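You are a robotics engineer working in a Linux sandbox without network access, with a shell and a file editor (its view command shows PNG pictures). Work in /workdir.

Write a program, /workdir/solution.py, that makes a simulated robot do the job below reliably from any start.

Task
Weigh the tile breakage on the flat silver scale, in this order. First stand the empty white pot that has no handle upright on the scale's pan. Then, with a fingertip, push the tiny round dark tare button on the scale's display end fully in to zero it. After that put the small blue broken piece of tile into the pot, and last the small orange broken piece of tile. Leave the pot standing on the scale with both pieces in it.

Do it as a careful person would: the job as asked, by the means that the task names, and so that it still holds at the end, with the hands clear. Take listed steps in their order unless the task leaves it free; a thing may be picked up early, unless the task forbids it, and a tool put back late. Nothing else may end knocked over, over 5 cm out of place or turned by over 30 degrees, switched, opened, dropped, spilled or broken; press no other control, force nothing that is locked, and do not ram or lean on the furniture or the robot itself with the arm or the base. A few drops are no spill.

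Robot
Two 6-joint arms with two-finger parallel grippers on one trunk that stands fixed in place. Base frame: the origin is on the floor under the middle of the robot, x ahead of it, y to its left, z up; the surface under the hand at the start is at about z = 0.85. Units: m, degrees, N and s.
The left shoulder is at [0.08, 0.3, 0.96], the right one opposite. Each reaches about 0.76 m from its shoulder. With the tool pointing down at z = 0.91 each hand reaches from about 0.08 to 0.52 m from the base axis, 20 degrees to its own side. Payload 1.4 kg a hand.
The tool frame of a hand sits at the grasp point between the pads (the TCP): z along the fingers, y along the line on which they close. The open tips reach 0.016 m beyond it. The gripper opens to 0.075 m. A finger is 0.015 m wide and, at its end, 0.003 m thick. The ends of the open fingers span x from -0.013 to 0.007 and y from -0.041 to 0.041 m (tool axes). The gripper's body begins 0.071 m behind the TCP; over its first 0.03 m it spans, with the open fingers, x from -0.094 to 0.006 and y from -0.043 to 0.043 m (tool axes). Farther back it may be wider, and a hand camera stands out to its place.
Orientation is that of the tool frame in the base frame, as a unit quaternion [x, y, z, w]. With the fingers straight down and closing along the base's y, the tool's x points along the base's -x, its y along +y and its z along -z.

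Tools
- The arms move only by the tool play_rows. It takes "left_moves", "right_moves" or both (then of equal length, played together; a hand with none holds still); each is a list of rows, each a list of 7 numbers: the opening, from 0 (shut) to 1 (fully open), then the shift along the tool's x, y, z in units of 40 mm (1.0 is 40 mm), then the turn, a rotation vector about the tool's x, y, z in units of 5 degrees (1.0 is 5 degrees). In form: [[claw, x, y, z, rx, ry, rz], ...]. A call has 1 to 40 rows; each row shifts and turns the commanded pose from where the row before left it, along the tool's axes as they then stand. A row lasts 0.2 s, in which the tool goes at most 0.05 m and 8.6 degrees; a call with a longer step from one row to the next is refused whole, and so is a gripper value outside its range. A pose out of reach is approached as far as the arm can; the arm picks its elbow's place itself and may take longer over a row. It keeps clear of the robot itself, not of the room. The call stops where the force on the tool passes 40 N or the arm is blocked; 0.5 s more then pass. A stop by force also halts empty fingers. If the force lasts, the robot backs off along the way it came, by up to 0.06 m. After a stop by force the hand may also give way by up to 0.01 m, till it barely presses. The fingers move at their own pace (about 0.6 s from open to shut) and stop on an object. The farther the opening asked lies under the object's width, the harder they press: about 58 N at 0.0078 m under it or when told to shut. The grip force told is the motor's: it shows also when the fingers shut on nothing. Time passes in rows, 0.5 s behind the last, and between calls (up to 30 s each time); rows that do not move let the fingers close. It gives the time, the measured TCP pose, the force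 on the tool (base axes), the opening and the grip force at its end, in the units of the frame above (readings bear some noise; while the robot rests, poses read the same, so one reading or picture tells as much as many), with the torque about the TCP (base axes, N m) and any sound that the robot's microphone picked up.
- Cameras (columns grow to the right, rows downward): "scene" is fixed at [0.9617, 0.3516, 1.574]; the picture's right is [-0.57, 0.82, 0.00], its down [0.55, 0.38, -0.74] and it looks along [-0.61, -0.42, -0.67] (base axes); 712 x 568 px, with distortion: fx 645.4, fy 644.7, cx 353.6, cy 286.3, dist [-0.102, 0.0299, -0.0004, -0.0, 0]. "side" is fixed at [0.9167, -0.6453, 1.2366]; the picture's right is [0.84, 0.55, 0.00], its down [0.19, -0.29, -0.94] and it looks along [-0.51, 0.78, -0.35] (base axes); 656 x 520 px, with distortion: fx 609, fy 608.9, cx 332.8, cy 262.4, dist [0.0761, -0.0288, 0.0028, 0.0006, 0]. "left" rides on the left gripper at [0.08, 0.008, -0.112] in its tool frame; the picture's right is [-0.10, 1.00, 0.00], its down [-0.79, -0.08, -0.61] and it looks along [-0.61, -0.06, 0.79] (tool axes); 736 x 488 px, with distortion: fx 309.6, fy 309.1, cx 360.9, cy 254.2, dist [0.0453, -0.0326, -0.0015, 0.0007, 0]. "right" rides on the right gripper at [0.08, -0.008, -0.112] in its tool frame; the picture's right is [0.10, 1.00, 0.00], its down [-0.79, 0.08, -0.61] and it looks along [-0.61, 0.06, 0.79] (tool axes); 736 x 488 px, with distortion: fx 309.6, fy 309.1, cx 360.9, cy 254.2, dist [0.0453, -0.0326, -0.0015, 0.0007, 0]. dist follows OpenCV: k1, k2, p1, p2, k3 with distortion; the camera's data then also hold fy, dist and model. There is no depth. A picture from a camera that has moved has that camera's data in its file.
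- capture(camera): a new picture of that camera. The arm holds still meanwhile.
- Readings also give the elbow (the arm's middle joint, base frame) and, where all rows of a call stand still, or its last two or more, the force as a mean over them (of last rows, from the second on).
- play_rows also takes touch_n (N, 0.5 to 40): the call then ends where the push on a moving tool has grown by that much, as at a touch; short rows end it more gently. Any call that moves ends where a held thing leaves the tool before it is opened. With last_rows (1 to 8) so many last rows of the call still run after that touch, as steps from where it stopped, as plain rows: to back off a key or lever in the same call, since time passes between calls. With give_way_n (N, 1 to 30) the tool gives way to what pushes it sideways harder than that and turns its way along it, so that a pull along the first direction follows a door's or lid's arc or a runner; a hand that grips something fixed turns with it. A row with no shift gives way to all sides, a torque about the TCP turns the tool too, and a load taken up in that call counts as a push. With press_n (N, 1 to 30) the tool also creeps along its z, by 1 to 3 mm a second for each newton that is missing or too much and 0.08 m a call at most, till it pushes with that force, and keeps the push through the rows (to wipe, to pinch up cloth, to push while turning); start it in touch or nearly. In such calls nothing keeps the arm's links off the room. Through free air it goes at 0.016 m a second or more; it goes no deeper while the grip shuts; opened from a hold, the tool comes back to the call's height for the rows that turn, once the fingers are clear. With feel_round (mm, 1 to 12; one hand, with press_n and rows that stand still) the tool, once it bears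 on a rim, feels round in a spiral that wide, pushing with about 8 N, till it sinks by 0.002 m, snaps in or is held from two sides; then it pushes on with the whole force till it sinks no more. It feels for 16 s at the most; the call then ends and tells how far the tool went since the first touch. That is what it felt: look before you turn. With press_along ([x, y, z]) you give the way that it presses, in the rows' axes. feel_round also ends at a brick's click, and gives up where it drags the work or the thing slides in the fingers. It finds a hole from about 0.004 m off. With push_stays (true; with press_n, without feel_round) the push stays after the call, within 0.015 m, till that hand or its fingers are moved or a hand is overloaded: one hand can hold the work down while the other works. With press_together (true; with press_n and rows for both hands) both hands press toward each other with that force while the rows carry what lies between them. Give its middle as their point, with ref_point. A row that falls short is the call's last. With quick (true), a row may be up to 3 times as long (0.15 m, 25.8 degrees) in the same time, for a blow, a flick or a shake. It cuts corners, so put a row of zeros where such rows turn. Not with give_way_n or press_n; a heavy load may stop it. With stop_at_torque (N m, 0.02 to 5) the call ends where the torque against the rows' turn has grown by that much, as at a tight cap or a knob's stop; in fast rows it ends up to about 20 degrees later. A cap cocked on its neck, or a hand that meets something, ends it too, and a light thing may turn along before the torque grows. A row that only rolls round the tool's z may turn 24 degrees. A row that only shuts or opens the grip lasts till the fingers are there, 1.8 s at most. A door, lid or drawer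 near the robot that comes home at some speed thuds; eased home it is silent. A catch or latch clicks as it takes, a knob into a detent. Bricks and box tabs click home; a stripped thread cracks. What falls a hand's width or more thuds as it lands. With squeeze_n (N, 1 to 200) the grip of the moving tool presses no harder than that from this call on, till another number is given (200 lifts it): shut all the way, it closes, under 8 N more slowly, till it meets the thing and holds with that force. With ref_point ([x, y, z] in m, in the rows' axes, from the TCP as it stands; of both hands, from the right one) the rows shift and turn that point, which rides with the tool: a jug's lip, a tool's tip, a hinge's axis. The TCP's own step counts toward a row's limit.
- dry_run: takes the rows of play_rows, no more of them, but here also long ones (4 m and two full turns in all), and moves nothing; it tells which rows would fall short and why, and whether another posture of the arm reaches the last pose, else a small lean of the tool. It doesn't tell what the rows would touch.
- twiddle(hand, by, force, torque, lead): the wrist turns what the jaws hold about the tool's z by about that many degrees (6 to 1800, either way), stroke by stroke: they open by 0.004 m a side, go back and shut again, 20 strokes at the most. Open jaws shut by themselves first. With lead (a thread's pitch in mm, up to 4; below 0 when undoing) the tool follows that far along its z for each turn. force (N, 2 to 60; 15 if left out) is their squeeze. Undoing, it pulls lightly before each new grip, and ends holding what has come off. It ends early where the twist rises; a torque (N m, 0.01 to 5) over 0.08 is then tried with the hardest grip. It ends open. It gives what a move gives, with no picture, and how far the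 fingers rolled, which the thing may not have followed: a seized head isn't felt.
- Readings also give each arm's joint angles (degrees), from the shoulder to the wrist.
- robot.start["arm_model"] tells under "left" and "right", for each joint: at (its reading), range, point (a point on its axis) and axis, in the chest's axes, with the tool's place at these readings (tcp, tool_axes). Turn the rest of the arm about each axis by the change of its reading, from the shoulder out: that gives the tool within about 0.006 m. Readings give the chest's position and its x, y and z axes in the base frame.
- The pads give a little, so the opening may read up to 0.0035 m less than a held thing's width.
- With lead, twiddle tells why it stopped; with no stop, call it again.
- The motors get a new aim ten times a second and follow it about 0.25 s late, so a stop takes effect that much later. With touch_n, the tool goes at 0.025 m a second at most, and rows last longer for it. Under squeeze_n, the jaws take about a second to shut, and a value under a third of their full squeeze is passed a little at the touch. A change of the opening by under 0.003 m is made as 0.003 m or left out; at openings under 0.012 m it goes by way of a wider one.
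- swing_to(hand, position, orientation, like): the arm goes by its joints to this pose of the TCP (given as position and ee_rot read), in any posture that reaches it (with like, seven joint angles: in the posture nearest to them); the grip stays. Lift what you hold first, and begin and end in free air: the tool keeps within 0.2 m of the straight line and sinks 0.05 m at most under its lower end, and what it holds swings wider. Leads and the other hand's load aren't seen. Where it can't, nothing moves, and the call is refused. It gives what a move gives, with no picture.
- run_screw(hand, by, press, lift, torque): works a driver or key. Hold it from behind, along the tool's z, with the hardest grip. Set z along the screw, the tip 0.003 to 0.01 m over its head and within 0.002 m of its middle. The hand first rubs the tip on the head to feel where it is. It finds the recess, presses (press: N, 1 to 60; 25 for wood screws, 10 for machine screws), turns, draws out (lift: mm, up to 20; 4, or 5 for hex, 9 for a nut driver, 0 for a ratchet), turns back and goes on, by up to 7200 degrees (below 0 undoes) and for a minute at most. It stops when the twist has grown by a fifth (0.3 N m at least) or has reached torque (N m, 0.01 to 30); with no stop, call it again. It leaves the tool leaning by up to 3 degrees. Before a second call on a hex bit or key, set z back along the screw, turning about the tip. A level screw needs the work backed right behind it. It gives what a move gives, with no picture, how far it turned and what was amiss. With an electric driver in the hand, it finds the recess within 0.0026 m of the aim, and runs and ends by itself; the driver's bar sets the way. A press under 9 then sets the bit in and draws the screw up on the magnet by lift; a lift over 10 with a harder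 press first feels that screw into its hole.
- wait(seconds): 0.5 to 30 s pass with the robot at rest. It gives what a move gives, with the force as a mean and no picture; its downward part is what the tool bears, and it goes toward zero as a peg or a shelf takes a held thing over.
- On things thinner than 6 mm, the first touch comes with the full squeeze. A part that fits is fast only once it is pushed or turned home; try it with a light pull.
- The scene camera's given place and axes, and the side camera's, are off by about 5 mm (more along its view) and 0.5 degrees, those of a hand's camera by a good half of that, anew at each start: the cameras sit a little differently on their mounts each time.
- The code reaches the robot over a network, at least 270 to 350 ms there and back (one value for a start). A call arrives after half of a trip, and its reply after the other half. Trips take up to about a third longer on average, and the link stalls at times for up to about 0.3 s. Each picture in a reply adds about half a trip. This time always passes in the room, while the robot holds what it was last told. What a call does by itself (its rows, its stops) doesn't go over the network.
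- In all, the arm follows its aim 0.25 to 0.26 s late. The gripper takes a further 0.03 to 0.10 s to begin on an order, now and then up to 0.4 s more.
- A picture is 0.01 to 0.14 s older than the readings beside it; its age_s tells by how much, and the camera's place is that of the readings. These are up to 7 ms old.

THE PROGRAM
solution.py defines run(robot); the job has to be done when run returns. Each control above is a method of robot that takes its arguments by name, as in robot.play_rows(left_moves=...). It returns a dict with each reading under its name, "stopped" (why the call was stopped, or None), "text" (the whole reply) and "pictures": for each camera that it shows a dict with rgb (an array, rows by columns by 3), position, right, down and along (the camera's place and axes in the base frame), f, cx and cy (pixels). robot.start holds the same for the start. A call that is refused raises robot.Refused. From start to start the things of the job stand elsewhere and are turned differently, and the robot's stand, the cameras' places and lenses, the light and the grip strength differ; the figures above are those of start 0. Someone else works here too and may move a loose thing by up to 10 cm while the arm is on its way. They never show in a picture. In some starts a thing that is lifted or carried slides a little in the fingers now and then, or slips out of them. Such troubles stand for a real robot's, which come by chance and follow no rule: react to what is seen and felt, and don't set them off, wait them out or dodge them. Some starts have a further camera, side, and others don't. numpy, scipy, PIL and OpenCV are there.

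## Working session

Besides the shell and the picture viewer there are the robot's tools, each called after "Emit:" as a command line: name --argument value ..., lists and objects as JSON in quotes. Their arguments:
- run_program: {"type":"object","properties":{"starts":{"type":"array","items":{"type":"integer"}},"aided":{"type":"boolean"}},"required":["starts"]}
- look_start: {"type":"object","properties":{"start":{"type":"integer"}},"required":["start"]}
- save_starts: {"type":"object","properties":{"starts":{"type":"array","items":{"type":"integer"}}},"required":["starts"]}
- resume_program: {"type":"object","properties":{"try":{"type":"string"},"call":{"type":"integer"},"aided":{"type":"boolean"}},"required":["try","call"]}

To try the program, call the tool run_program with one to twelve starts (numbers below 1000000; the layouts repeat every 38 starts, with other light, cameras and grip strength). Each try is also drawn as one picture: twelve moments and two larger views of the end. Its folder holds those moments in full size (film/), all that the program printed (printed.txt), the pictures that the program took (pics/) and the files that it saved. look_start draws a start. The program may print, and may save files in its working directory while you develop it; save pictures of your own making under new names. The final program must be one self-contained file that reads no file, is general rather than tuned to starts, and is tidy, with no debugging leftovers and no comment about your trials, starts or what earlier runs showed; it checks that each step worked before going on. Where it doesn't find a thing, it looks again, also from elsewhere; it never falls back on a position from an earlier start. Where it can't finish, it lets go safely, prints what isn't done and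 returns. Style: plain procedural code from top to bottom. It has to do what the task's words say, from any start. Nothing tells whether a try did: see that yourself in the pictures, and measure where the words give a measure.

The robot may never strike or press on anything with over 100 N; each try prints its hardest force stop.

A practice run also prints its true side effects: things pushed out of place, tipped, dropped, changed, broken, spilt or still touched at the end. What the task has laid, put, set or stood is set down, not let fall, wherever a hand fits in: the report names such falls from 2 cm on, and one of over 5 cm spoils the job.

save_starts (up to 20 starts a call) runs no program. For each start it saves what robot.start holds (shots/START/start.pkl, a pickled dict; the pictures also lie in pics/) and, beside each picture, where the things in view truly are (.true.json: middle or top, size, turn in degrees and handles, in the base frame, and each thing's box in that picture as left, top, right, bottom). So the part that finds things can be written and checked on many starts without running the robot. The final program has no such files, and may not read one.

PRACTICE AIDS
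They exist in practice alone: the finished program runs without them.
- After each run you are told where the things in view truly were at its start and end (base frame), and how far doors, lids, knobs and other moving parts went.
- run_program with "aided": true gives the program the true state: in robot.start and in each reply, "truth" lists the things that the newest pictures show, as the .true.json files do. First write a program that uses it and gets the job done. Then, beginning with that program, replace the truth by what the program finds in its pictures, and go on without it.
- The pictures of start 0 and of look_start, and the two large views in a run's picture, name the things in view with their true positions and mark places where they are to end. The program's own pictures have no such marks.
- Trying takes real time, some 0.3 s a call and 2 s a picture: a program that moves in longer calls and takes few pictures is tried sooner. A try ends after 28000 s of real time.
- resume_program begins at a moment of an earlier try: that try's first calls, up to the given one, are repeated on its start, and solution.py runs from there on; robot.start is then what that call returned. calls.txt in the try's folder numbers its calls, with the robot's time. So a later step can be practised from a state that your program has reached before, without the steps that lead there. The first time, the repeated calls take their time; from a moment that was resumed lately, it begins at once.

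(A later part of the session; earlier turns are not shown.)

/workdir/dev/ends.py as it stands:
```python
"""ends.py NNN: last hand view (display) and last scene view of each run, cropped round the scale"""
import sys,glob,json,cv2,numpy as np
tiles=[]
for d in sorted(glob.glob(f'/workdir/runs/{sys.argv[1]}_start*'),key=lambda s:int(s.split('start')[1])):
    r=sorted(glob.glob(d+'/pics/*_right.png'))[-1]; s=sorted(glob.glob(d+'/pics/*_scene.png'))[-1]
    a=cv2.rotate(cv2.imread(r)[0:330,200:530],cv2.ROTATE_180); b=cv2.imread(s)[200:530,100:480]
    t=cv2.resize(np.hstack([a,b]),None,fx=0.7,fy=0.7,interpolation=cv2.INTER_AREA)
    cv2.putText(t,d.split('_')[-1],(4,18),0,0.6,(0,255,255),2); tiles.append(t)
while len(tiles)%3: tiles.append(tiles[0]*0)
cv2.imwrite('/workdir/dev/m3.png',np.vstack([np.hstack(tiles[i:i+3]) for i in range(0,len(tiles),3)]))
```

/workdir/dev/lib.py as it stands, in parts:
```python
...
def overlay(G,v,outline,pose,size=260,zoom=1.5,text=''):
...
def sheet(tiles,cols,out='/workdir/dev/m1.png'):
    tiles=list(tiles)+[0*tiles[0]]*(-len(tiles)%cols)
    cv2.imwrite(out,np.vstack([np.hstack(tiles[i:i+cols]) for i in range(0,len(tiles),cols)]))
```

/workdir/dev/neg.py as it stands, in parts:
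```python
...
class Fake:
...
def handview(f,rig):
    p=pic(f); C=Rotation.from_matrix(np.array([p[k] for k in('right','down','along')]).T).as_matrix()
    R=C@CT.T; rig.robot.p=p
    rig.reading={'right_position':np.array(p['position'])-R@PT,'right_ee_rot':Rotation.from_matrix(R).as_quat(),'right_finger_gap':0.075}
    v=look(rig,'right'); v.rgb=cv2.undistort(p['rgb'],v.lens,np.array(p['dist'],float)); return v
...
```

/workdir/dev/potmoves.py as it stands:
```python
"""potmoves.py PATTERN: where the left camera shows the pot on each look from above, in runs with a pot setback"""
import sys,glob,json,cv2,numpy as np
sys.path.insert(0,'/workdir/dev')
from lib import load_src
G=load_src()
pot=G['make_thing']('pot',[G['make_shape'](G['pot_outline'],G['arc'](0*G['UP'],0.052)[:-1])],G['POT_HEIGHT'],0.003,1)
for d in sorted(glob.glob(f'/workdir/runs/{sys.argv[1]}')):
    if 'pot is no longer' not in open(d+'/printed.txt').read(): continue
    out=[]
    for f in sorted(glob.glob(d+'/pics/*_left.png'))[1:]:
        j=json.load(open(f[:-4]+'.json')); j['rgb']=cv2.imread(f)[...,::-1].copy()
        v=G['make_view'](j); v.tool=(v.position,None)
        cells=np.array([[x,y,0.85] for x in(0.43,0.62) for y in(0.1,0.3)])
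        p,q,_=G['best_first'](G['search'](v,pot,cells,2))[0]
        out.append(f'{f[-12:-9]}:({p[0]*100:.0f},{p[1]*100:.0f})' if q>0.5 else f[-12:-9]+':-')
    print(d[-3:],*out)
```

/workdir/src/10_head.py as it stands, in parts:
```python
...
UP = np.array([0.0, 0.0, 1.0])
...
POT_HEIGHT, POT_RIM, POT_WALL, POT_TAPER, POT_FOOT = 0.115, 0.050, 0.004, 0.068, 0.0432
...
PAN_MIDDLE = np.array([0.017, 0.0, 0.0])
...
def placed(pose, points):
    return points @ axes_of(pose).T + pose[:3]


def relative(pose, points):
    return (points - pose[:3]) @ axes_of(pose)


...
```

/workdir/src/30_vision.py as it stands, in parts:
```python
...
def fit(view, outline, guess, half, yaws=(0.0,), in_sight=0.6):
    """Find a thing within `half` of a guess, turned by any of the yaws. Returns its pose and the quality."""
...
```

```bash
cd /workdir && python3 dev/ends.py 034 && cp dev/m3.png dev/ends_034.png; ls runs/034_start557/pics/*.png | xargs -n1 basename | tr '\n' ' '; echo; sed -n 20,75p runs/034_start557/calls.txt | tr '\n' ';'; echo; echo; ls runs/033_start545/pics/*.png | xargs -n1 basename | tr '\n' ' '; echo; python3 dev/potmoves.py '033_start*'
```

```text
000_left.png 000_right.png 000_scene.png 000_side.png 008_scene.png 009_side.png 012_right.png 013_right.png 016_left.png 021_left.png 024_left.png 028_left.png 037_right.png 052_right.png 055_left.png 060_left.png 063_left.png 067_left.png 076_right.png 082_right.png 089_right.png 094_right.png 097_right.png 101_right.png 108_right.png 110_right.png 115_right.png 118_right.png 122_right.png 126_right.png 129_right.png 134_right.png 137_right.png 143_right.png 144_scene.png 145_side.png 147_right.png 151_right.png 154_right.png 159_right.png 165_right.png 168_right.png 171_right.png 175_right.png 181_right.png 182_scene.png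 183_side.png 
20 52.7 s capture;21 54.4 s play_rows;22 55.6 s play_rows;23 55.9 s capture;24 57.7 s play_rows;25 58.9 s play_rows;26 61.7 s play_rows;27 64.0 s play_rows;28 65.2 s play_rows;29 68.8 s play_rows;30 69.1 s capture;31 71.7 s play_rows;32 75.8 s play_rows;33 77.2 s play_rows;34 78.6 s play_rows;35 79.8 s play_rows;36 81.0 s play_rows;37 82.6 s play_rows;38 84.0 s play_rows;39 85.8 s play_rows;40 87.6 s play_rows;41 90.6 s play_rows;42 91.0 s capture;43 95.0 s play_rows;44 95.2 s capture;45 98.2 s play_rows;46 100.0 s play_rows;47 101.2 s play_rows;48 101.5 s capture;49 103.4 s play_rows;50 104.6 s play_rows;51 104.9 s capture;52 106.6 s play_rows;53 107.8 s play_rows;54 108.0 s capture;55 109.6 s play_rows;56 110.8 s play_rows;57 113.7 s play_rows;58 115.5 s play_rows;59 116.7 s play_rows;60 120.5 s play_rows;61 120.9 s capture;62 124.0 s play_rows;63 125.2 s play_rows;64 126.2 s play_rows;65 127.2 s play_rows;66 127.5 s capture;67 130.5 s play_rows;68 131.9 s play_rows;69 133.6 s play_rows;70 135.4 s play_rows;71 140.2 s play_rows;72 140.5 s capture;73 145.8 s play_rows;74 147.0 s play_rows;75 148.8 s play_rows;

000_left.png 000_right.png 000_scene.png 000_side.png 008_scene.png 009_side.png 012_right.png 015_scene.png 016_side.png 019_right.png 020_right.png 023_right.png 026_right.png 029_right.png 031_right.png 034_right.png 037_right.png 040_right.png 042_right.png 045_right.png 048_right.png 049_right.png 052_left.png 056_left.png 060_left.png 063_left.png 073_right.png 079_right.png 086_right.png 091_right.png 093_right.png 096_right.png 104_right.png 106_right.png 111_right.png 113_right.png 116_right.png 121_right.png 123_right.png 126_right.png 129_right.png 135_right.png 136_scene.png 137_side.png 139_right.png 143_right.png 147_right.png 152_right.png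 157_right.png 159_right.png 164_right.png 167_right.png 173_right.png 174_scene.png 175_side.png 
550 017:(61,12) 023:(62,21) 031:(62,20) 033:(62,21) 038:(62,21) 040:(62,21) 043:(62,21)
552 017:(43,29) 022:(43,29) 024:- 032:(41,22) 034:(41,22) 039:(41,22) 043:(41,22) 045:-
553 017:(48,30) 022:(48,30) 028:(48,30) 031:(48,30) 082:- 085:- 089:- 092:-
```

View /workdir/dev/ends_033.png

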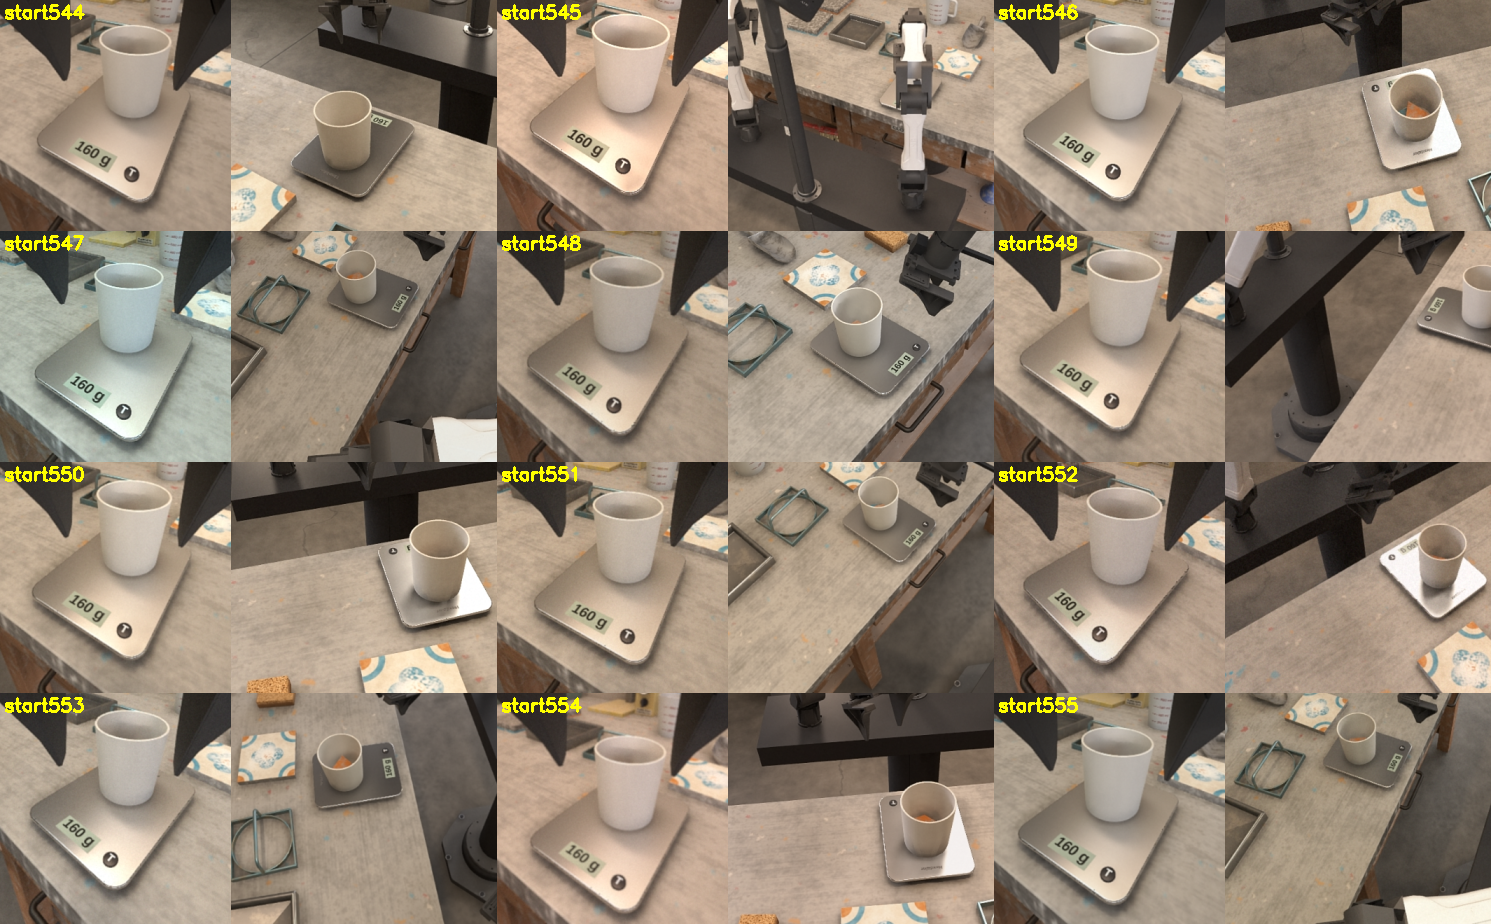

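View /workdir/runs/034_start557/film.png

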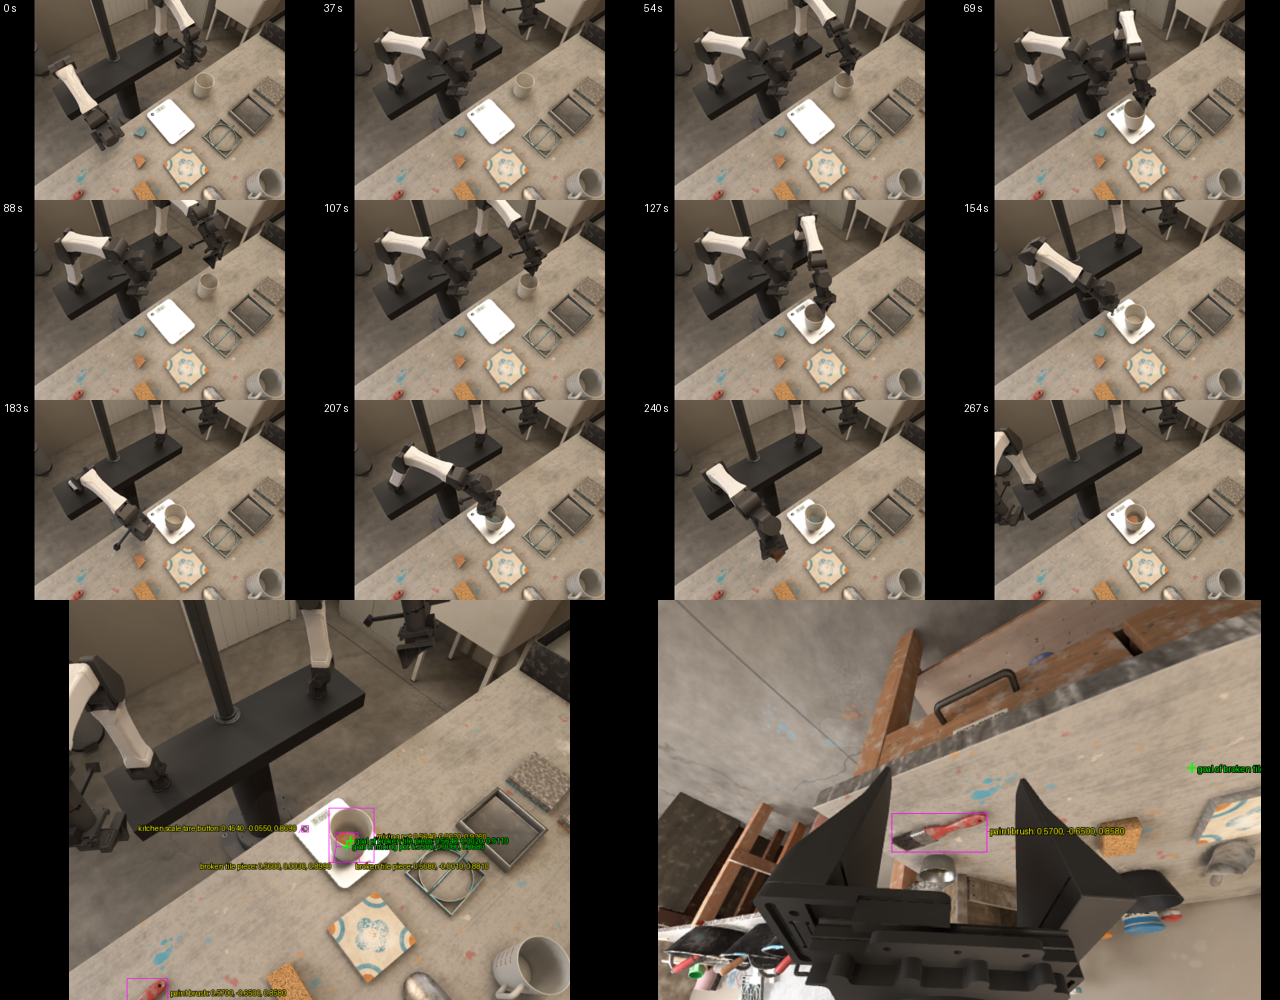

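```bash
cd /workdir && python3 - <<'E'
import cv2,numpy as np,glob
def L(f,crop=None):
    i=cv2.imread('runs/'+f); i=cv2.resize(i,(490,int(i.shape[0]*490/i.shape[1]))); i=cv2.copyMakeBorder(i,0,392-i.shape[0],0,0,cv2.BORDER_CONSTANT)
    cv2.putText(i,f.replace('/pics','')[4:],(4,385),0,0.55,(0,255,255),1); return i
a=[L('034_start557/pics/'+f) for f in('037_right.png','076_right.png','082_right.png')]
b=[L('033_start545/pics/'+f) for f in('008_scene.png','009_side.png','012_right.png')]
cv2.imwrite('dev/m4.png',np.vstack([np.hstack(a),np.hstack(b)]))
E
ls runs/033_start553/pics/*.png | xargs -n1 basename | tr '\n' ' '
```

```text
000_left.png 000_right.png 000_scene.png 000_side.png 009_scene.png 010_side.png 013_right.png 014_right.png 017_left.png 022_left.png 028_left.png 031_left.png 042_right.png 048_right.png 054_right.png 060_right.png 068_right.png 073_right.png 079_right.png 082_left.png 085_left.png 089_left.png 092_left.png 102_right.png 107_right.png 116_right.png 120_right.png 124_right.png 127_right.png 129_right.png 133_right.png 140_right.png 142_right.png 147_right.png 150_right.png 153_right.png 158_right.png 160_right.png 166_right.png 169_right.png 176_right.png 177_scene.png 178_side.png 180_right.png 184_right.png 187_right.png 189_right.png 193_right.png 195_right.png 200_right.png 203_right.png 210_right.png 211_scene.png 212_side.png 
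```

View /workdir/dev/ends_034.png

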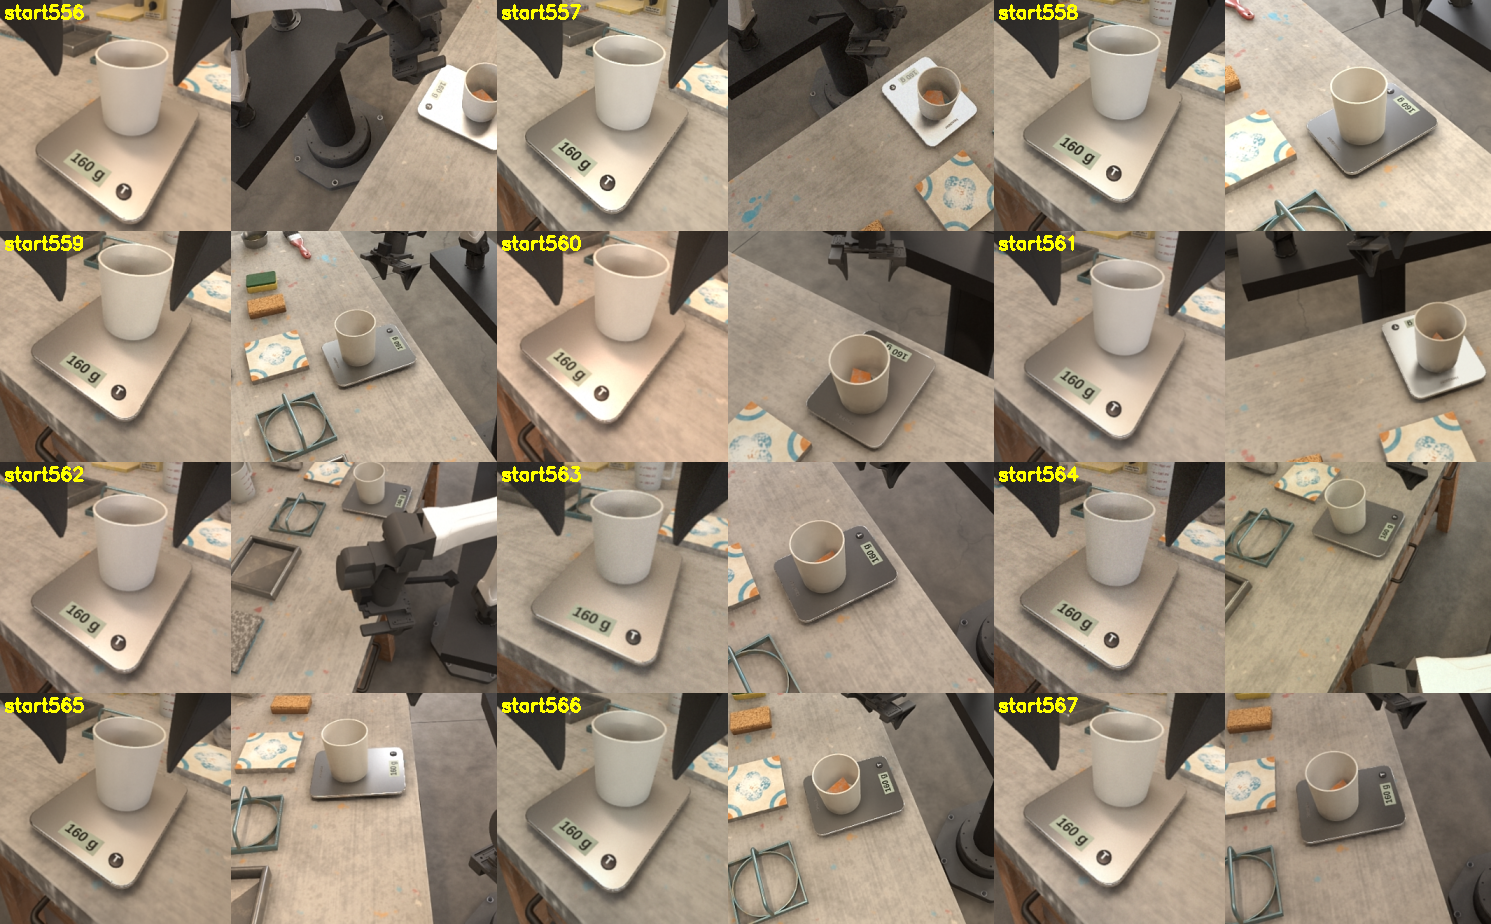

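View /workdir/runs/033_start553/film.png

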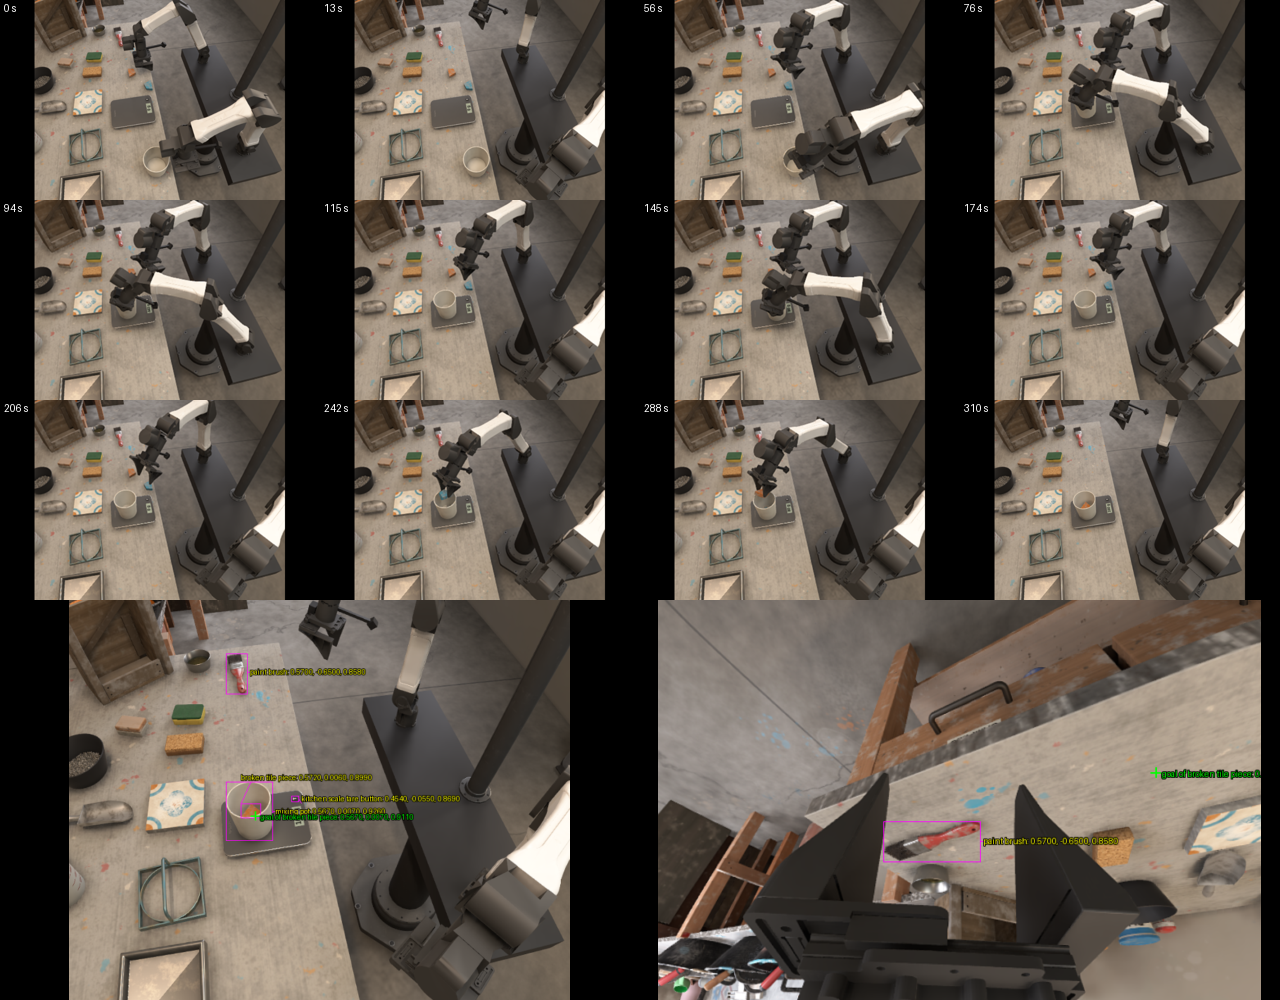

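View /workdir/dev/m4.png

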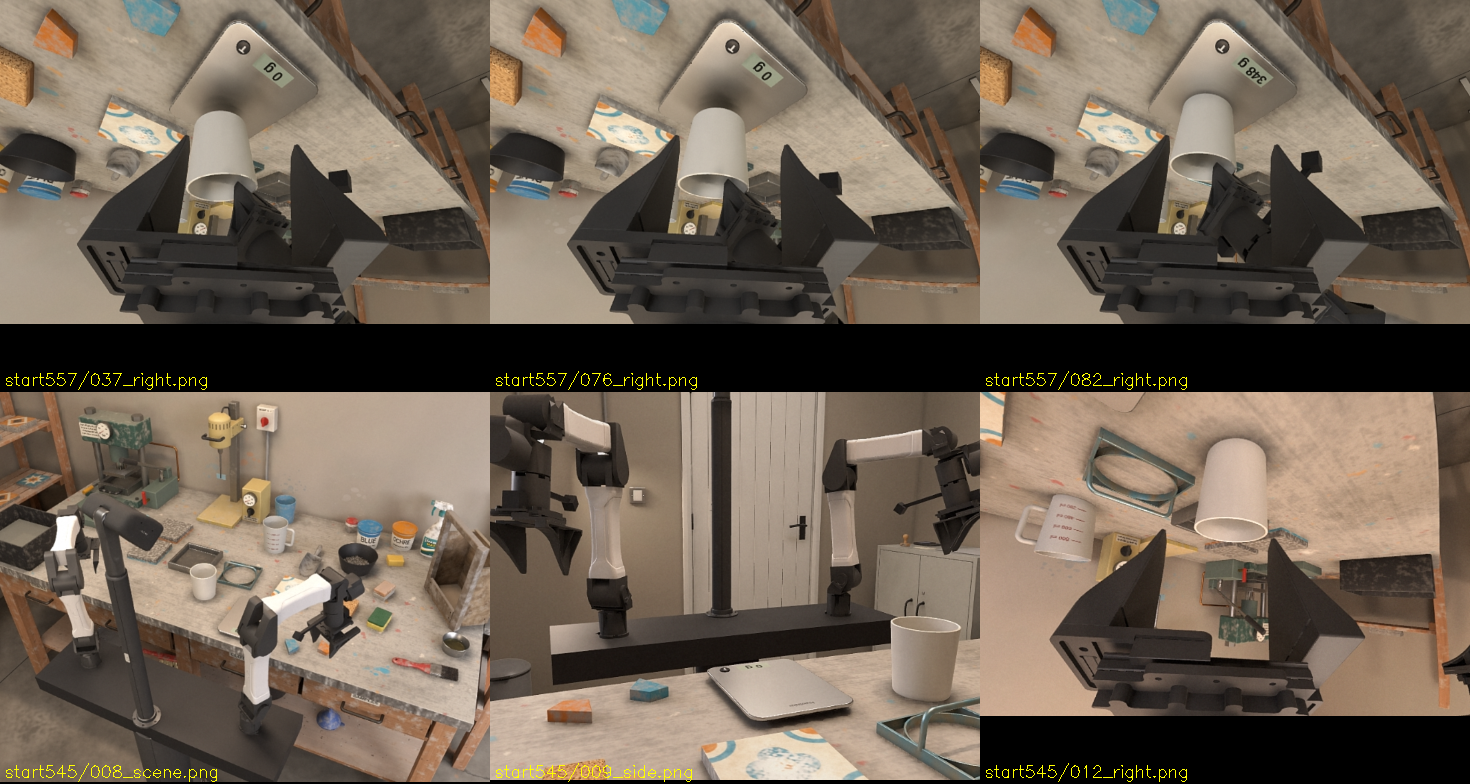

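```bash
cd /workdir && python3 - <<'E'
import cv2,numpy as np
t=[]
for f in ('054','060','068','073','079','116'):
    i=cv2.rotate(cv2.imread(f'runs/033_start553/pics/{f}_right.png')[0:400,130:600],cv2.ROTATE_180); cv2.putText(i,f,(4,20),0,0.7,(0,255,255),2); t.append(i)
cv2.imwrite('dev/m2.png',np.vstack([np.hstack(t[:3]),np.hstack(t[3:])]))
E
cat > dev/held.py <<'E'
"""Quality of the held pot's fit in the right camera over unaided runs."""
import sys; sys.path.insert(0,'/workdir/dev')
from neg import *
d='/workdir/runs/034_start557/pics/'
rig=SimpleNamespace(robot=Fake(),arms={'right':0},mounts={'right':SimpleNamespace(pose=np.zeros(6),quality=0.)})
handview(d+'012_right',rig); tiles=[]
for f in('037','076','082'):
    v=handview(d+f+'_right',rig)
    s,q=fit(v,scale_outline,np.array([0.54,0,0.868,0,0,0.]),0.024); print('scale',np.round(s,3),q)
    for dz in(0.0,0.02,0.04):
        g=np.r_[placed(s,PAN_MIDDLE+(POT_HEIGHT+dz)*UP),0,s[4:]]
        p,q=fit(v,pot_outline,g,0.048); print(f,dz,np.round(relative(s,placed(p,-POT_HEIGHT*UP))-PAN_MIDDLE,3),np.round(np.degrees(p[4:]-s[4:]),1),round(q,2))
        tiles.append(overlay(G,v,pot_outline,p,220,1.6,'%s %.2f'%(f,q)))
sheet(tiles,3)
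E
python3 dev/held.py
```

```text
scale [ 0.542  0.003  0.862 -0.     0.022  0.025] 0.8331747848442446
037 0.0 [ 0.01  -0.012  0.04 ] [-5.1 -7.6] 0.81
037 0.02 [ 0.003 -0.01   0.042] [-0.3 -1.5] 0.53
037 0.04 [ 0.003 -0.01   0.042] [-0.4 -1.5] 0.53
scale [ 0.541  0.001  0.866 -0.008  0.013  0.006] 0.8146136654125457
076 0.0 [-0.003 -0.002  0.034] [-1.  -0.7] 0.81
076 0.02 [-0.003 -0.002  0.034] [-1.  -0.6] 0.81
076 0.04 [-0.003 -0.002  0.034] [-1.  -0.7] 0.81
scale [ 0.542  0.003  0.863 -0.001  0.025  0.024] 0.8276707816998181
082 0.0 [ 0.002 -0.004  0.004] [-2.  -1.5] 0.83
082 0.02 [ 0.002 -0.004  0.004] [-2.  -1.5] 0.83
082 0.04 [ 0.002 -0.004  0.004] [-2.  -1.5] 0.83
```

View /workdir/dev/m2.png

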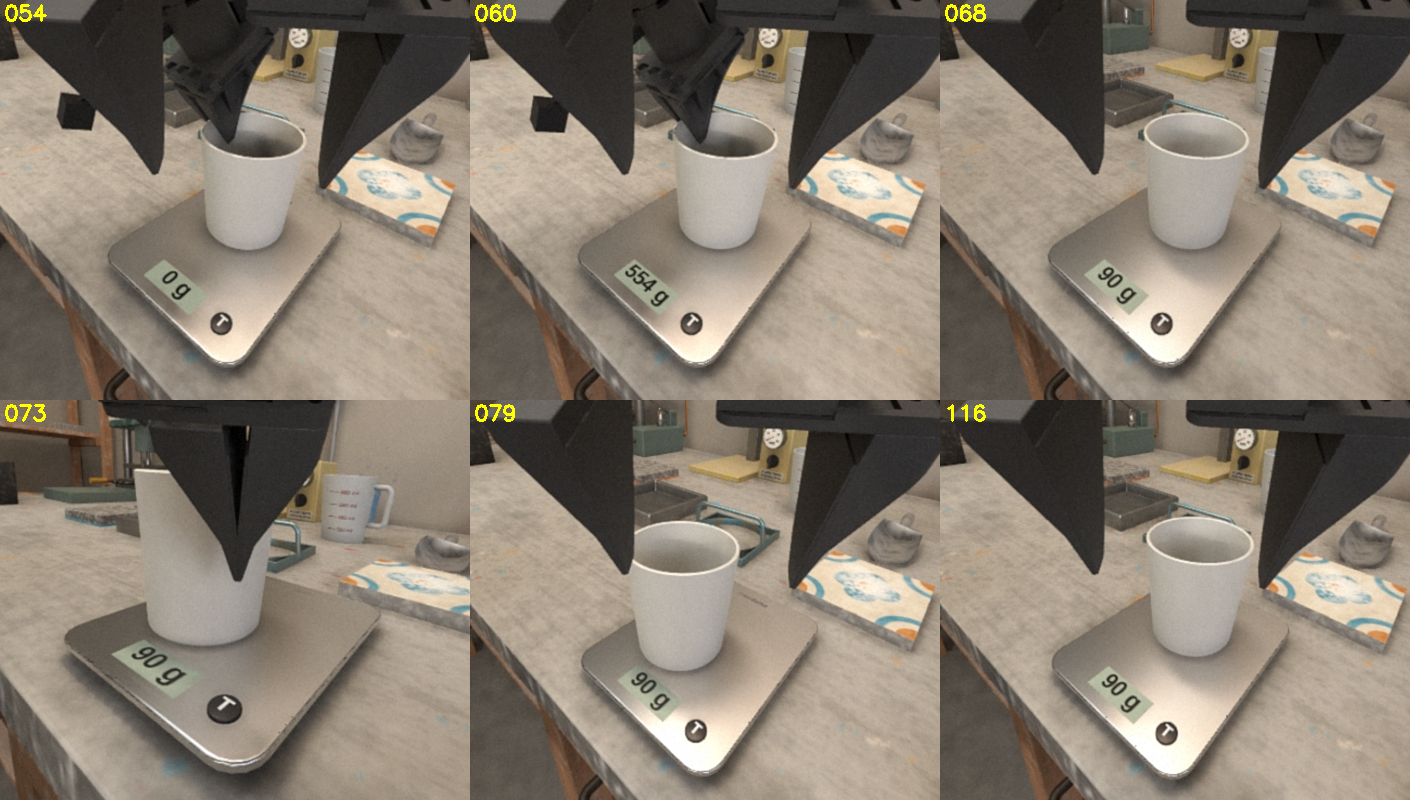

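Emit:
run_program --starts '[568,569,570,571,572,573,574]'

```text
start 568: the program ran to its end; ended at 221 s after 133 calls; force stops 0; side effects: none; picture: runs/035_start568/film.png
truly, at the start (base frame, m): mixing pot middle [0.511, 0.244, 0.908], turned 148.0 degrees; kitchen scale pan top [0.608, -0.05, 0.868], turned -90.0 degrees; kitchen scale tare button middle [0.504, -0.105, 0.869], slid to -0.0 (shut 0.0, open 0.002); broken tile piece middle [0.56, -0.183, 0.859], turned 79.0 degrees; broken tile piece middle [0.614, -0.366, 0.859], turned -164.0 degrees; kitchen scale middle [0.59, -0.05, 0.859], turned -90.0 degrees; sanding block middle [0.8, -0.37, 0.865], turned -5.0 degrees; cloth drawer middle [0.688, -0.07, 0.698], slid to 0.0 (shut 0.0, open 0.36); sample drawer middle [0.688, -0.54, 0.698], slid to 0.0 (shut 0.0, open 0.36); sponge middle [0.79, -0.5, 0.866]
truly, at the end (base frame, m): mixing pot middle [0.614, -0.048, 0.926], turned 117.0 degrees; kitchen scale pan top [0.608, -0.05, 0.868], turned -90.0 degrees; kitchen scale tare button middle [0.504, -0.105, 0.869], slid to -0.0 (shut 0.0, open 0.002); broken tile piece middle [0.609, -0.037, 0.881], turned 35.0 degrees; broken tile piece middle [0.623, -0.052, 0.899], turned -138.0 degrees
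truly, parts that move: kitchen scale tare button slides from 0 (shut) to 2 (open) mm: -0 at the start, -0 to 2 on the way, -0 at the end; cloth drawer slides from 0 (shut) to 360 (open) mm: 0 at the start, 0 to 0 on the way, 0 at the end; sample drawer slides from 0 (shut) to 360 (open) mm: 0 at the start, 0 to 0 on the way, 0 at the end; tool drawer slides from 0 (shut) to 360 (open) mm: 0 at the start, 0 to 0 on the way, 0 at the end

start 569: the program ran to its end; ended at 301 s after 180 calls; force stops 0; side effects: none; picture: runs/035_start569/film.png
truly, at the start (base frame, m): mixing pot middle [0.527, 0.152, 0.908], turned 23.0 degrees; kitchen scale pan top [0.508, -0.05, 0.868], turned -90.0 degrees; kitchen scale tare button middle [0.404, -0.105, 0.869], slid to -0.0 (shut 0.0, open 0.002); broken tile piece middle [0.377, -0.234, 0.859], turned 120.0 degrees; broken tile piece middle [0.528, -0.297, 0.859], turned -28.0 degrees; kitchen scale middle [0.49, -0.05, 0.859], turned -90.0 degrees; tool drawer middle [0.588, 0.475, 0.698], slid to 0.0 (shut 0.0, open 0.36); hand mould middle [0.74, 0.32, 0.867], turned -90.0 degrees; ring stencil middle [0.73, 0.1, 0.883], turned -86.0 degrees; sanding block middle [0.7, -0.37, 0.865], turned -5.0 degrees; cloth drawer middle [0.588, -0.07, 0.698], slid to 0.0 (shut 0.0, open 0.36); unpressed blue-faced cake middle [0.72, 0.55, 0.863], turned -87.0 degrees; sample drawer middle [0.588, -0.54, 0.698], slid to 0.0 (shut 0.0, open 0.36); sponge middle [0.69, -0.5, 0.866]; flower tile middle [0.72, -0.15, 0.859], turned -92.0 degrees
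truly, at the end (base frame, m): mixing pot middle [0.515, -0.047, 0.926], turned 2.0 degrees; kitchen scale pan top [0.508, -0.05, 0.868], turned -90.0 degrees; kitchen scale tare button middle [0.404, -0.105, 0.869], slid to -0.0 (shut 0.0, open 0.002); broken tile piece middle [0.516, -0.047, 0.881], turned -152.0 degrees; broken tile piece middle [0.518, -0.04, 0.899], turned 48.0 degrees; paint brush middle [0.52, -0.7, 0.858], turned -85.0 degrees
truly, parts that move: kitchen scale tare button slides from 0 (shut) to 2 (open) mm: -0 at the start, -0 to 2 on the way, -0 at the end; tool drawer slides from 0 (shut) to 360 (open) mm: 0 at the start, 0 to 0 on the way, 0 at the end; cloth drawer slides from 0 (shut) to 360 (open) mm: 0 at the start, 0 to 0 on the way, 0 at the end; sample drawer slides from 0 (shut) to 360 (open) mm: 0 at the start, 0 to 0 on the way, 0 at the end
Setback: the pot is no longer where it was

start 570: the program ran to its end; ended at 220 s after 134 calls; force stops 0; side effects: none; picture: runs/035_start570/film.png
truly, at the start (base frame, m): mixing pot middle [0.544, 0.225, 0.908], turned -106.0 degrees; kitchen scale pan top [0.558, -0.05, 0.868], turned -90.0 degrees; kitchen scale tare button middle [0.454, -0.105, 0.869], slid to -0.0 (shut 0.0, open 0.002); broken tile piece middle [0.48, -0.191, 0.859], turned -13.0 degrees; broken tile piece middle [0.593, -0.26, 0.859], turned 11.0 degrees; kitchen scale middle [0.54, -0.05, 0.859], turned -90.0 degrees; tool drawer middle [0.638, 0.475, 0.698], slid to 0.0 (shut 0.0, open 0.36); sanding block middle [0.75, -0.37, 0.865], turned -5.0 degrees; cloth drawer middle [0.638, -0.07, 0.698], slid to 0.0 (shut 0.0, open 0.36); sample drawer middle [0.638,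 -0.54, 0.698], slid to 0.0 (shut 0.0, open 0.36); hand mould middle [0.79, 0.32, 0.867], turned -90.0 degrees; sponge middle [0.74, -0.5, 0.866]; flower tile middle [0.77, -0.15, 0.859], turned -92.0 degrees; ring stencil middle [0.78, 0.1, 0.883], turned -86.0 degrees; paint brush middle [0.57, -0.7, 0.858], turned -85.0 degrees; unpressed blue-faced cake middle [0.77, 0.55, 0.863], turned -87.0 degrees
truly, at the end (base frame, m): mixing pot middle [0.567, -0.049, 0.926], turned -115.0 degrees; kitchen scale tare button middle [0.454, -0.105, 0.869], slid to -0.0 (shut 0.0, open 0.002); broken tile piece middle [0.565, -0.046, 0.899], turned 28.0 degrees; paint brush middle [0.57, -0.7, 0.858], turned -85.0 degrees
truly, parts that move: kitchen scale tare button slides from 0 (shut) to 2 (open) mm: -0 at the start, -0 to 2 on the way, -0 at the end; tool drawer slides from 0 (shut) to 360 (open) mm: 0 at the start, 0 to 0 on the way, 0 at the end; cloth drawer slides from 0 (shut) to 360 (open) mm: 0 at the start, 0 to 0 on the way, 0 at the end; sample drawer slides from 0 (shut) to 360 (open) mm: 0 at the start, 0 to 0 on the way, 0 at the end

start 571: the program ran to its end; ended at 286 s after 175 calls; force stops 0; side effects: none; picture: runs/035_start571/film.png
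truly, at the start (base frame, m): mixing pot middle [0.436, 0.169, 0.908], turned 175.0 degrees; kitchen scale pan top [0.508, 0.0, 0.868], turned -90.0 degrees; kitchen scale tare button middle [0.404, -0.055, 0.869], slid to -0.0 (shut 0.0, open 0.002); broken tile piece middle [0.457, -0.193, 0.859], turned 25.0 degrees; broken tile piece middle [0.558, -0.257, 0.859], turned 27.0 degrees; sanding block middle [0.7, -0.32, 0.865], turned -5.0 degrees; kitchen scale middle [0.49, 0.0, 0.859], turned -90.0 degrees; sample drawer middle [0.588, -0.49, 0.698], slid to 0.0 (shut 0.0, open 0.36); sponge middle [0.69, -0.45, 0.866]; tool drawer middle [0.588, 0.525, 0.698], slid to 0.0 (shut 0.0, open 0.36); hand mould middle [0.74, 0.37, 0.867], turned -90.0 degrees; ring stencil middle [0.73, 0.15, 0.883], turned -86.0 degrees; paint brush middle [0.52, -0.65, 0.858], turned -85.0 degrees; flower tile middle [0.72, -0.1, 0.859], turned -92.0 degrees; cloth drawer middle [0.588, -0.02, 0.698], slid to 0.0 (shut 0.0, open 0.36); unpressed blue-faced cake middle [0.72, 0.6, 0.863], turned -87.0 degrees
truly, at the end (base frame, m): mixing pot middle [0.516, 0.003, 0.926], turned 164.0 degrees; kitchen scale tare button middle [0.404, -0.055, 0.869], slid to -0.0 (shut 0.0, open 0.002); broken tile piece middle [0.514, 0.005, 0.881], turned 35.0 degrees; broken tile piece middle [0.518, 0.001, 0.899], turned 3.0 degrees; paint brush middle [0.52, -0.65, 0.858], turned -85.0 degrees
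truly, parts that move: kitchen scale tare button slides from 0 (shut) to 2 (open) mm: -0 at the start, -0 to 2 on the way, -0 at the end; sample drawer slides from 0 (shut) to 360 (open) mm: 0 at the start, 0 to 0 on the way, 0 at the end; tool drawer slides from 0 (shut) to 360 (open) mm: 0 at the start, 0 to 0 on the way, 0 at the end; cloth drawer slides from 0 (shut) to 360 (open) mm: 0 at the start, 0 to 0 on the way, 0 at the end
Setback: the pot is no longer where it was

start 572: the program ran to its end; ended at 208 s after 119 calls; force stops 0; side effects: none; picture: runs/035_start572/film.png
truly, at the start (base frame, m): mixing pot middle [0.503, 0.111, 0.908], turned -128.0 degrees; kitchen scale pan top [0.508, -0.1, 0.868], turned -90.0 degrees; kitchen scale tare button middle [0.404, -0.155, 0.869], slid to -0.0 (shut 0.0, open 0.002); broken tile piece middle [0.428, -0.254, 0.859], turned -174.0 degrees; broken tile piece middle [0.547, -0.306, 0.859], turned -107.0 degrees; kitchen scale middle [0.49, -0.1, 0.859], turned -90.0 degrees; tool drawer middle [0.588, 0.425, 0.698], slid to 0.0 (shut 0.0, open 0.36); cloth drawer middle [0.588, -0.12, 0.698], slid to 0.0 (shut 0.0, open 0.36); sanding block middle [0.7, -0.42, 0.865], turned -5.0 degrees; flower tile middle [0.72, -0.2, 0.859], turned -92.0 degrees; hand mould middle [0.74, 0.27, 0.867], turned -90.0 degrees; unpressed blue-faced cake middle [0.72, 0.5, 0.863], turned -87.0 degrees; sponge middle [0.69, -0.55, 0.866]; sample drawer middle [0.588, -0.59, 0.698], slid to 0.0 (shut 0.0, open 0.36); ring stencil middle [0.73, 0.05, 0.883], turned -86.0 degrees
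truly, at the end (base frame, m): mixing pot middle [0.513, -0.1, 0.926], turned -148.0 degrees; kitchen scale pan top [0.508, -0.1, 0.868], turned -90.0 degrees; kitchen scale tare button middle [0.404, -0.155, 0.869], slid to -0.0 (shut 0.0, open 0.002); broken tile piece middle [0.512, -0.102, 0.899], turned -158.0 degrees; paint brush middle [0.52, -0.75, 0.858], turned -85.0 degrees; kitchen scale middle [0.49, -0.1, 0.859], turned -90.0 degrees
truly, parts that move: kitchen scale tare button slides from 0 (shut) to 2 (open) mm: -0 at the start, -0 to 2 on the way, -0 at the end; tool drawer slides from 0 (shut) to 360 (open) mm: 0 at the start, 0 to 0 on the way, 0 at the end; cloth drawer slides from 0 (shut) to 360 (open) mm: 0 at the start, 0 to 0 on the way, 0 at the end; sample drawer slides from 0 (shut) to 360 (open) mm: 0 at the start, 0 to 0 on the way, 0 at the end

start 573: the program ran to its end; ended at 247 s after 149 calls; force stops 0; side effects: none; picture: runs/035_start573/film.png
truly, at the start (base frame, m): mixing pot middle [0.492, 0.274, 0.908], turned -171.0 degrees; kitchen scale pan top [0.558, -0.05, 0.868], turned -90.0 degrees; kitchen scale tare button middle [0.454, -0.105, 0.869], slid to -0.0 (shut 0.0, open 0.002); broken tile piece middle [0.481, -0.265, 0.859], turned 96.0 degrees; broken tile piece middle [0.572, -0.355, 0.859], turned -16.0 degrees; kitchen scale middle [0.54, -0.05, 0.859], turned -90.0 degrees; sanding block middle [0.75, -0.37, 0.865], turned -5.0 degrees; cloth drawer middle [0.638, -0.07, 0.698], slid to 0.0 (shut 0.0, open 0.36); sample drawer middle [0.638, -0.54, 0.698], slid to 0.0 (shut 0.0, open 0.36); sponge middle [0.74, -0.5, 0.866]; flower tile middle [0.77, -0.15, 0.859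], turned -92.0 degrees; tool drawer middle [0.638, 0.475, 0.698], slid to 0.0 (shut 0.0, open 0.36); paint brush middle [0.57, -0.7, 0.858], turned -85.0 degrees
truly, at the end (base frame, m): mixing pot middle [0.565, -0.048, 0.926], turned 167.0 degrees; kitchen scale pan top [0.558, -0.05, 0.868], turned -90.0 degrees; kitchen scale tare button middle [0.454, -0.105, 0.869], slid to -0.0 (shut 0.0, open 0.002); broken tile piece middle [0.561, -0.047, 0.899], turned 52.0 degrees; paint brush middle [0.57, -0.7, 0.858], turned -85.0 degrees
truly, parts that move: kitchen scale tare button slides from 0 (shut) to 2 (open) mm: -0 at the start, -0 to 2 on the way, -0 at the end; cloth drawer slides from 0 (shut) to 360 (open) mm: 0 at the start, 0 to 0 on the way, 0 at the end; sample drawer slides from 0 (shut) to 360 (open) mm: 0 at the start, 0 to 0 on the way, 0 at the end; tool drawer slides from 0 (shut) to 360 (open) mm: 0 at the start, 0 to 0 on the way, 0 at the end
Setback: the pot is no longer where it was

start 574: the program ran to its end; ended at 204 s after 119 calls; force stops 0; side effects: none; picture: runs/035_start574/film.png
truly, at the start (base frame, m): mixing pot middle [0.516, 0.225, 0.908], turned 84.0 degrees; kitchen scale pan top [0.558, 0.0, 0.868], turned -90.0 degrees; kitchen scale tare button middle [0.454, -0.055, 0.869], slid to -0.0 (shut 0.0, open 0.002); broken tile piece middle [0.463, -0.155, 0.859], turned 10.0 degrees; broken tile piece middle [0.631, -0.169, 0.859], turned 74.0 degrees; kitchen scale middle [0.54, 0.0, 0.859], turned -90.0 degrees; sanding block middle [0.75, -0.32, 0.865], turned -5.0 degrees; sample drawer middle [0.638, -0.49, 0.698], slid to 0.0 (shut 0.0, open 0.36); sponge middle [0.74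, -0.45, 0.866]; paint brush middle [0.57, -0.65, 0.858], turned -85.0 degrees; cloth drawer middle [0.638, -0.02, 0.698], slid to 0.0 (shut 0.0, open 0.36); flower tile middle [0.77, -0.1, 0.859], turned -92.0 degrees; tool drawer middle [0.638, 0.525, 0.698], slid to 0.0 (shut 0.0, open 0.36)
truly, at the end (base frame, m): mixing pot middle [0.564, 0.002, 0.926], turned 61.0 degrees; kitchen scale pan top [0.558, 0.0, 0.868], turned -90.0 degrees; kitchen scale tare button middle [0.454, -0.055, 0.869], slid to -0.0 (shut 0.0, open 0.002); broken tile piece middle [0.552, 0.01, 0.899], turned 94.0 degrees; paint brush middle [0.57, -0.65, 0.858], turned -85.0 degrees
truly, parts that move: kitchen scale tare button slides from 0 (shut) to 2 (open) mm: -0 at the start, -0 to 2 on the way, -0 at the end; sample drawer slides from 0 (shut) to 360 (open) mm: 0 at the start, 0 to 0 on the way, 0 at the end; cloth drawer slides from 0 (shut) to 360 (open) mm: 0 at the start, 0 to 0 on the way, 0 at the end; tool drawer slides from 0 (shut) to 360 (open) mm: 0 at the start, 0 to 0 on the way, 0 at the end
```

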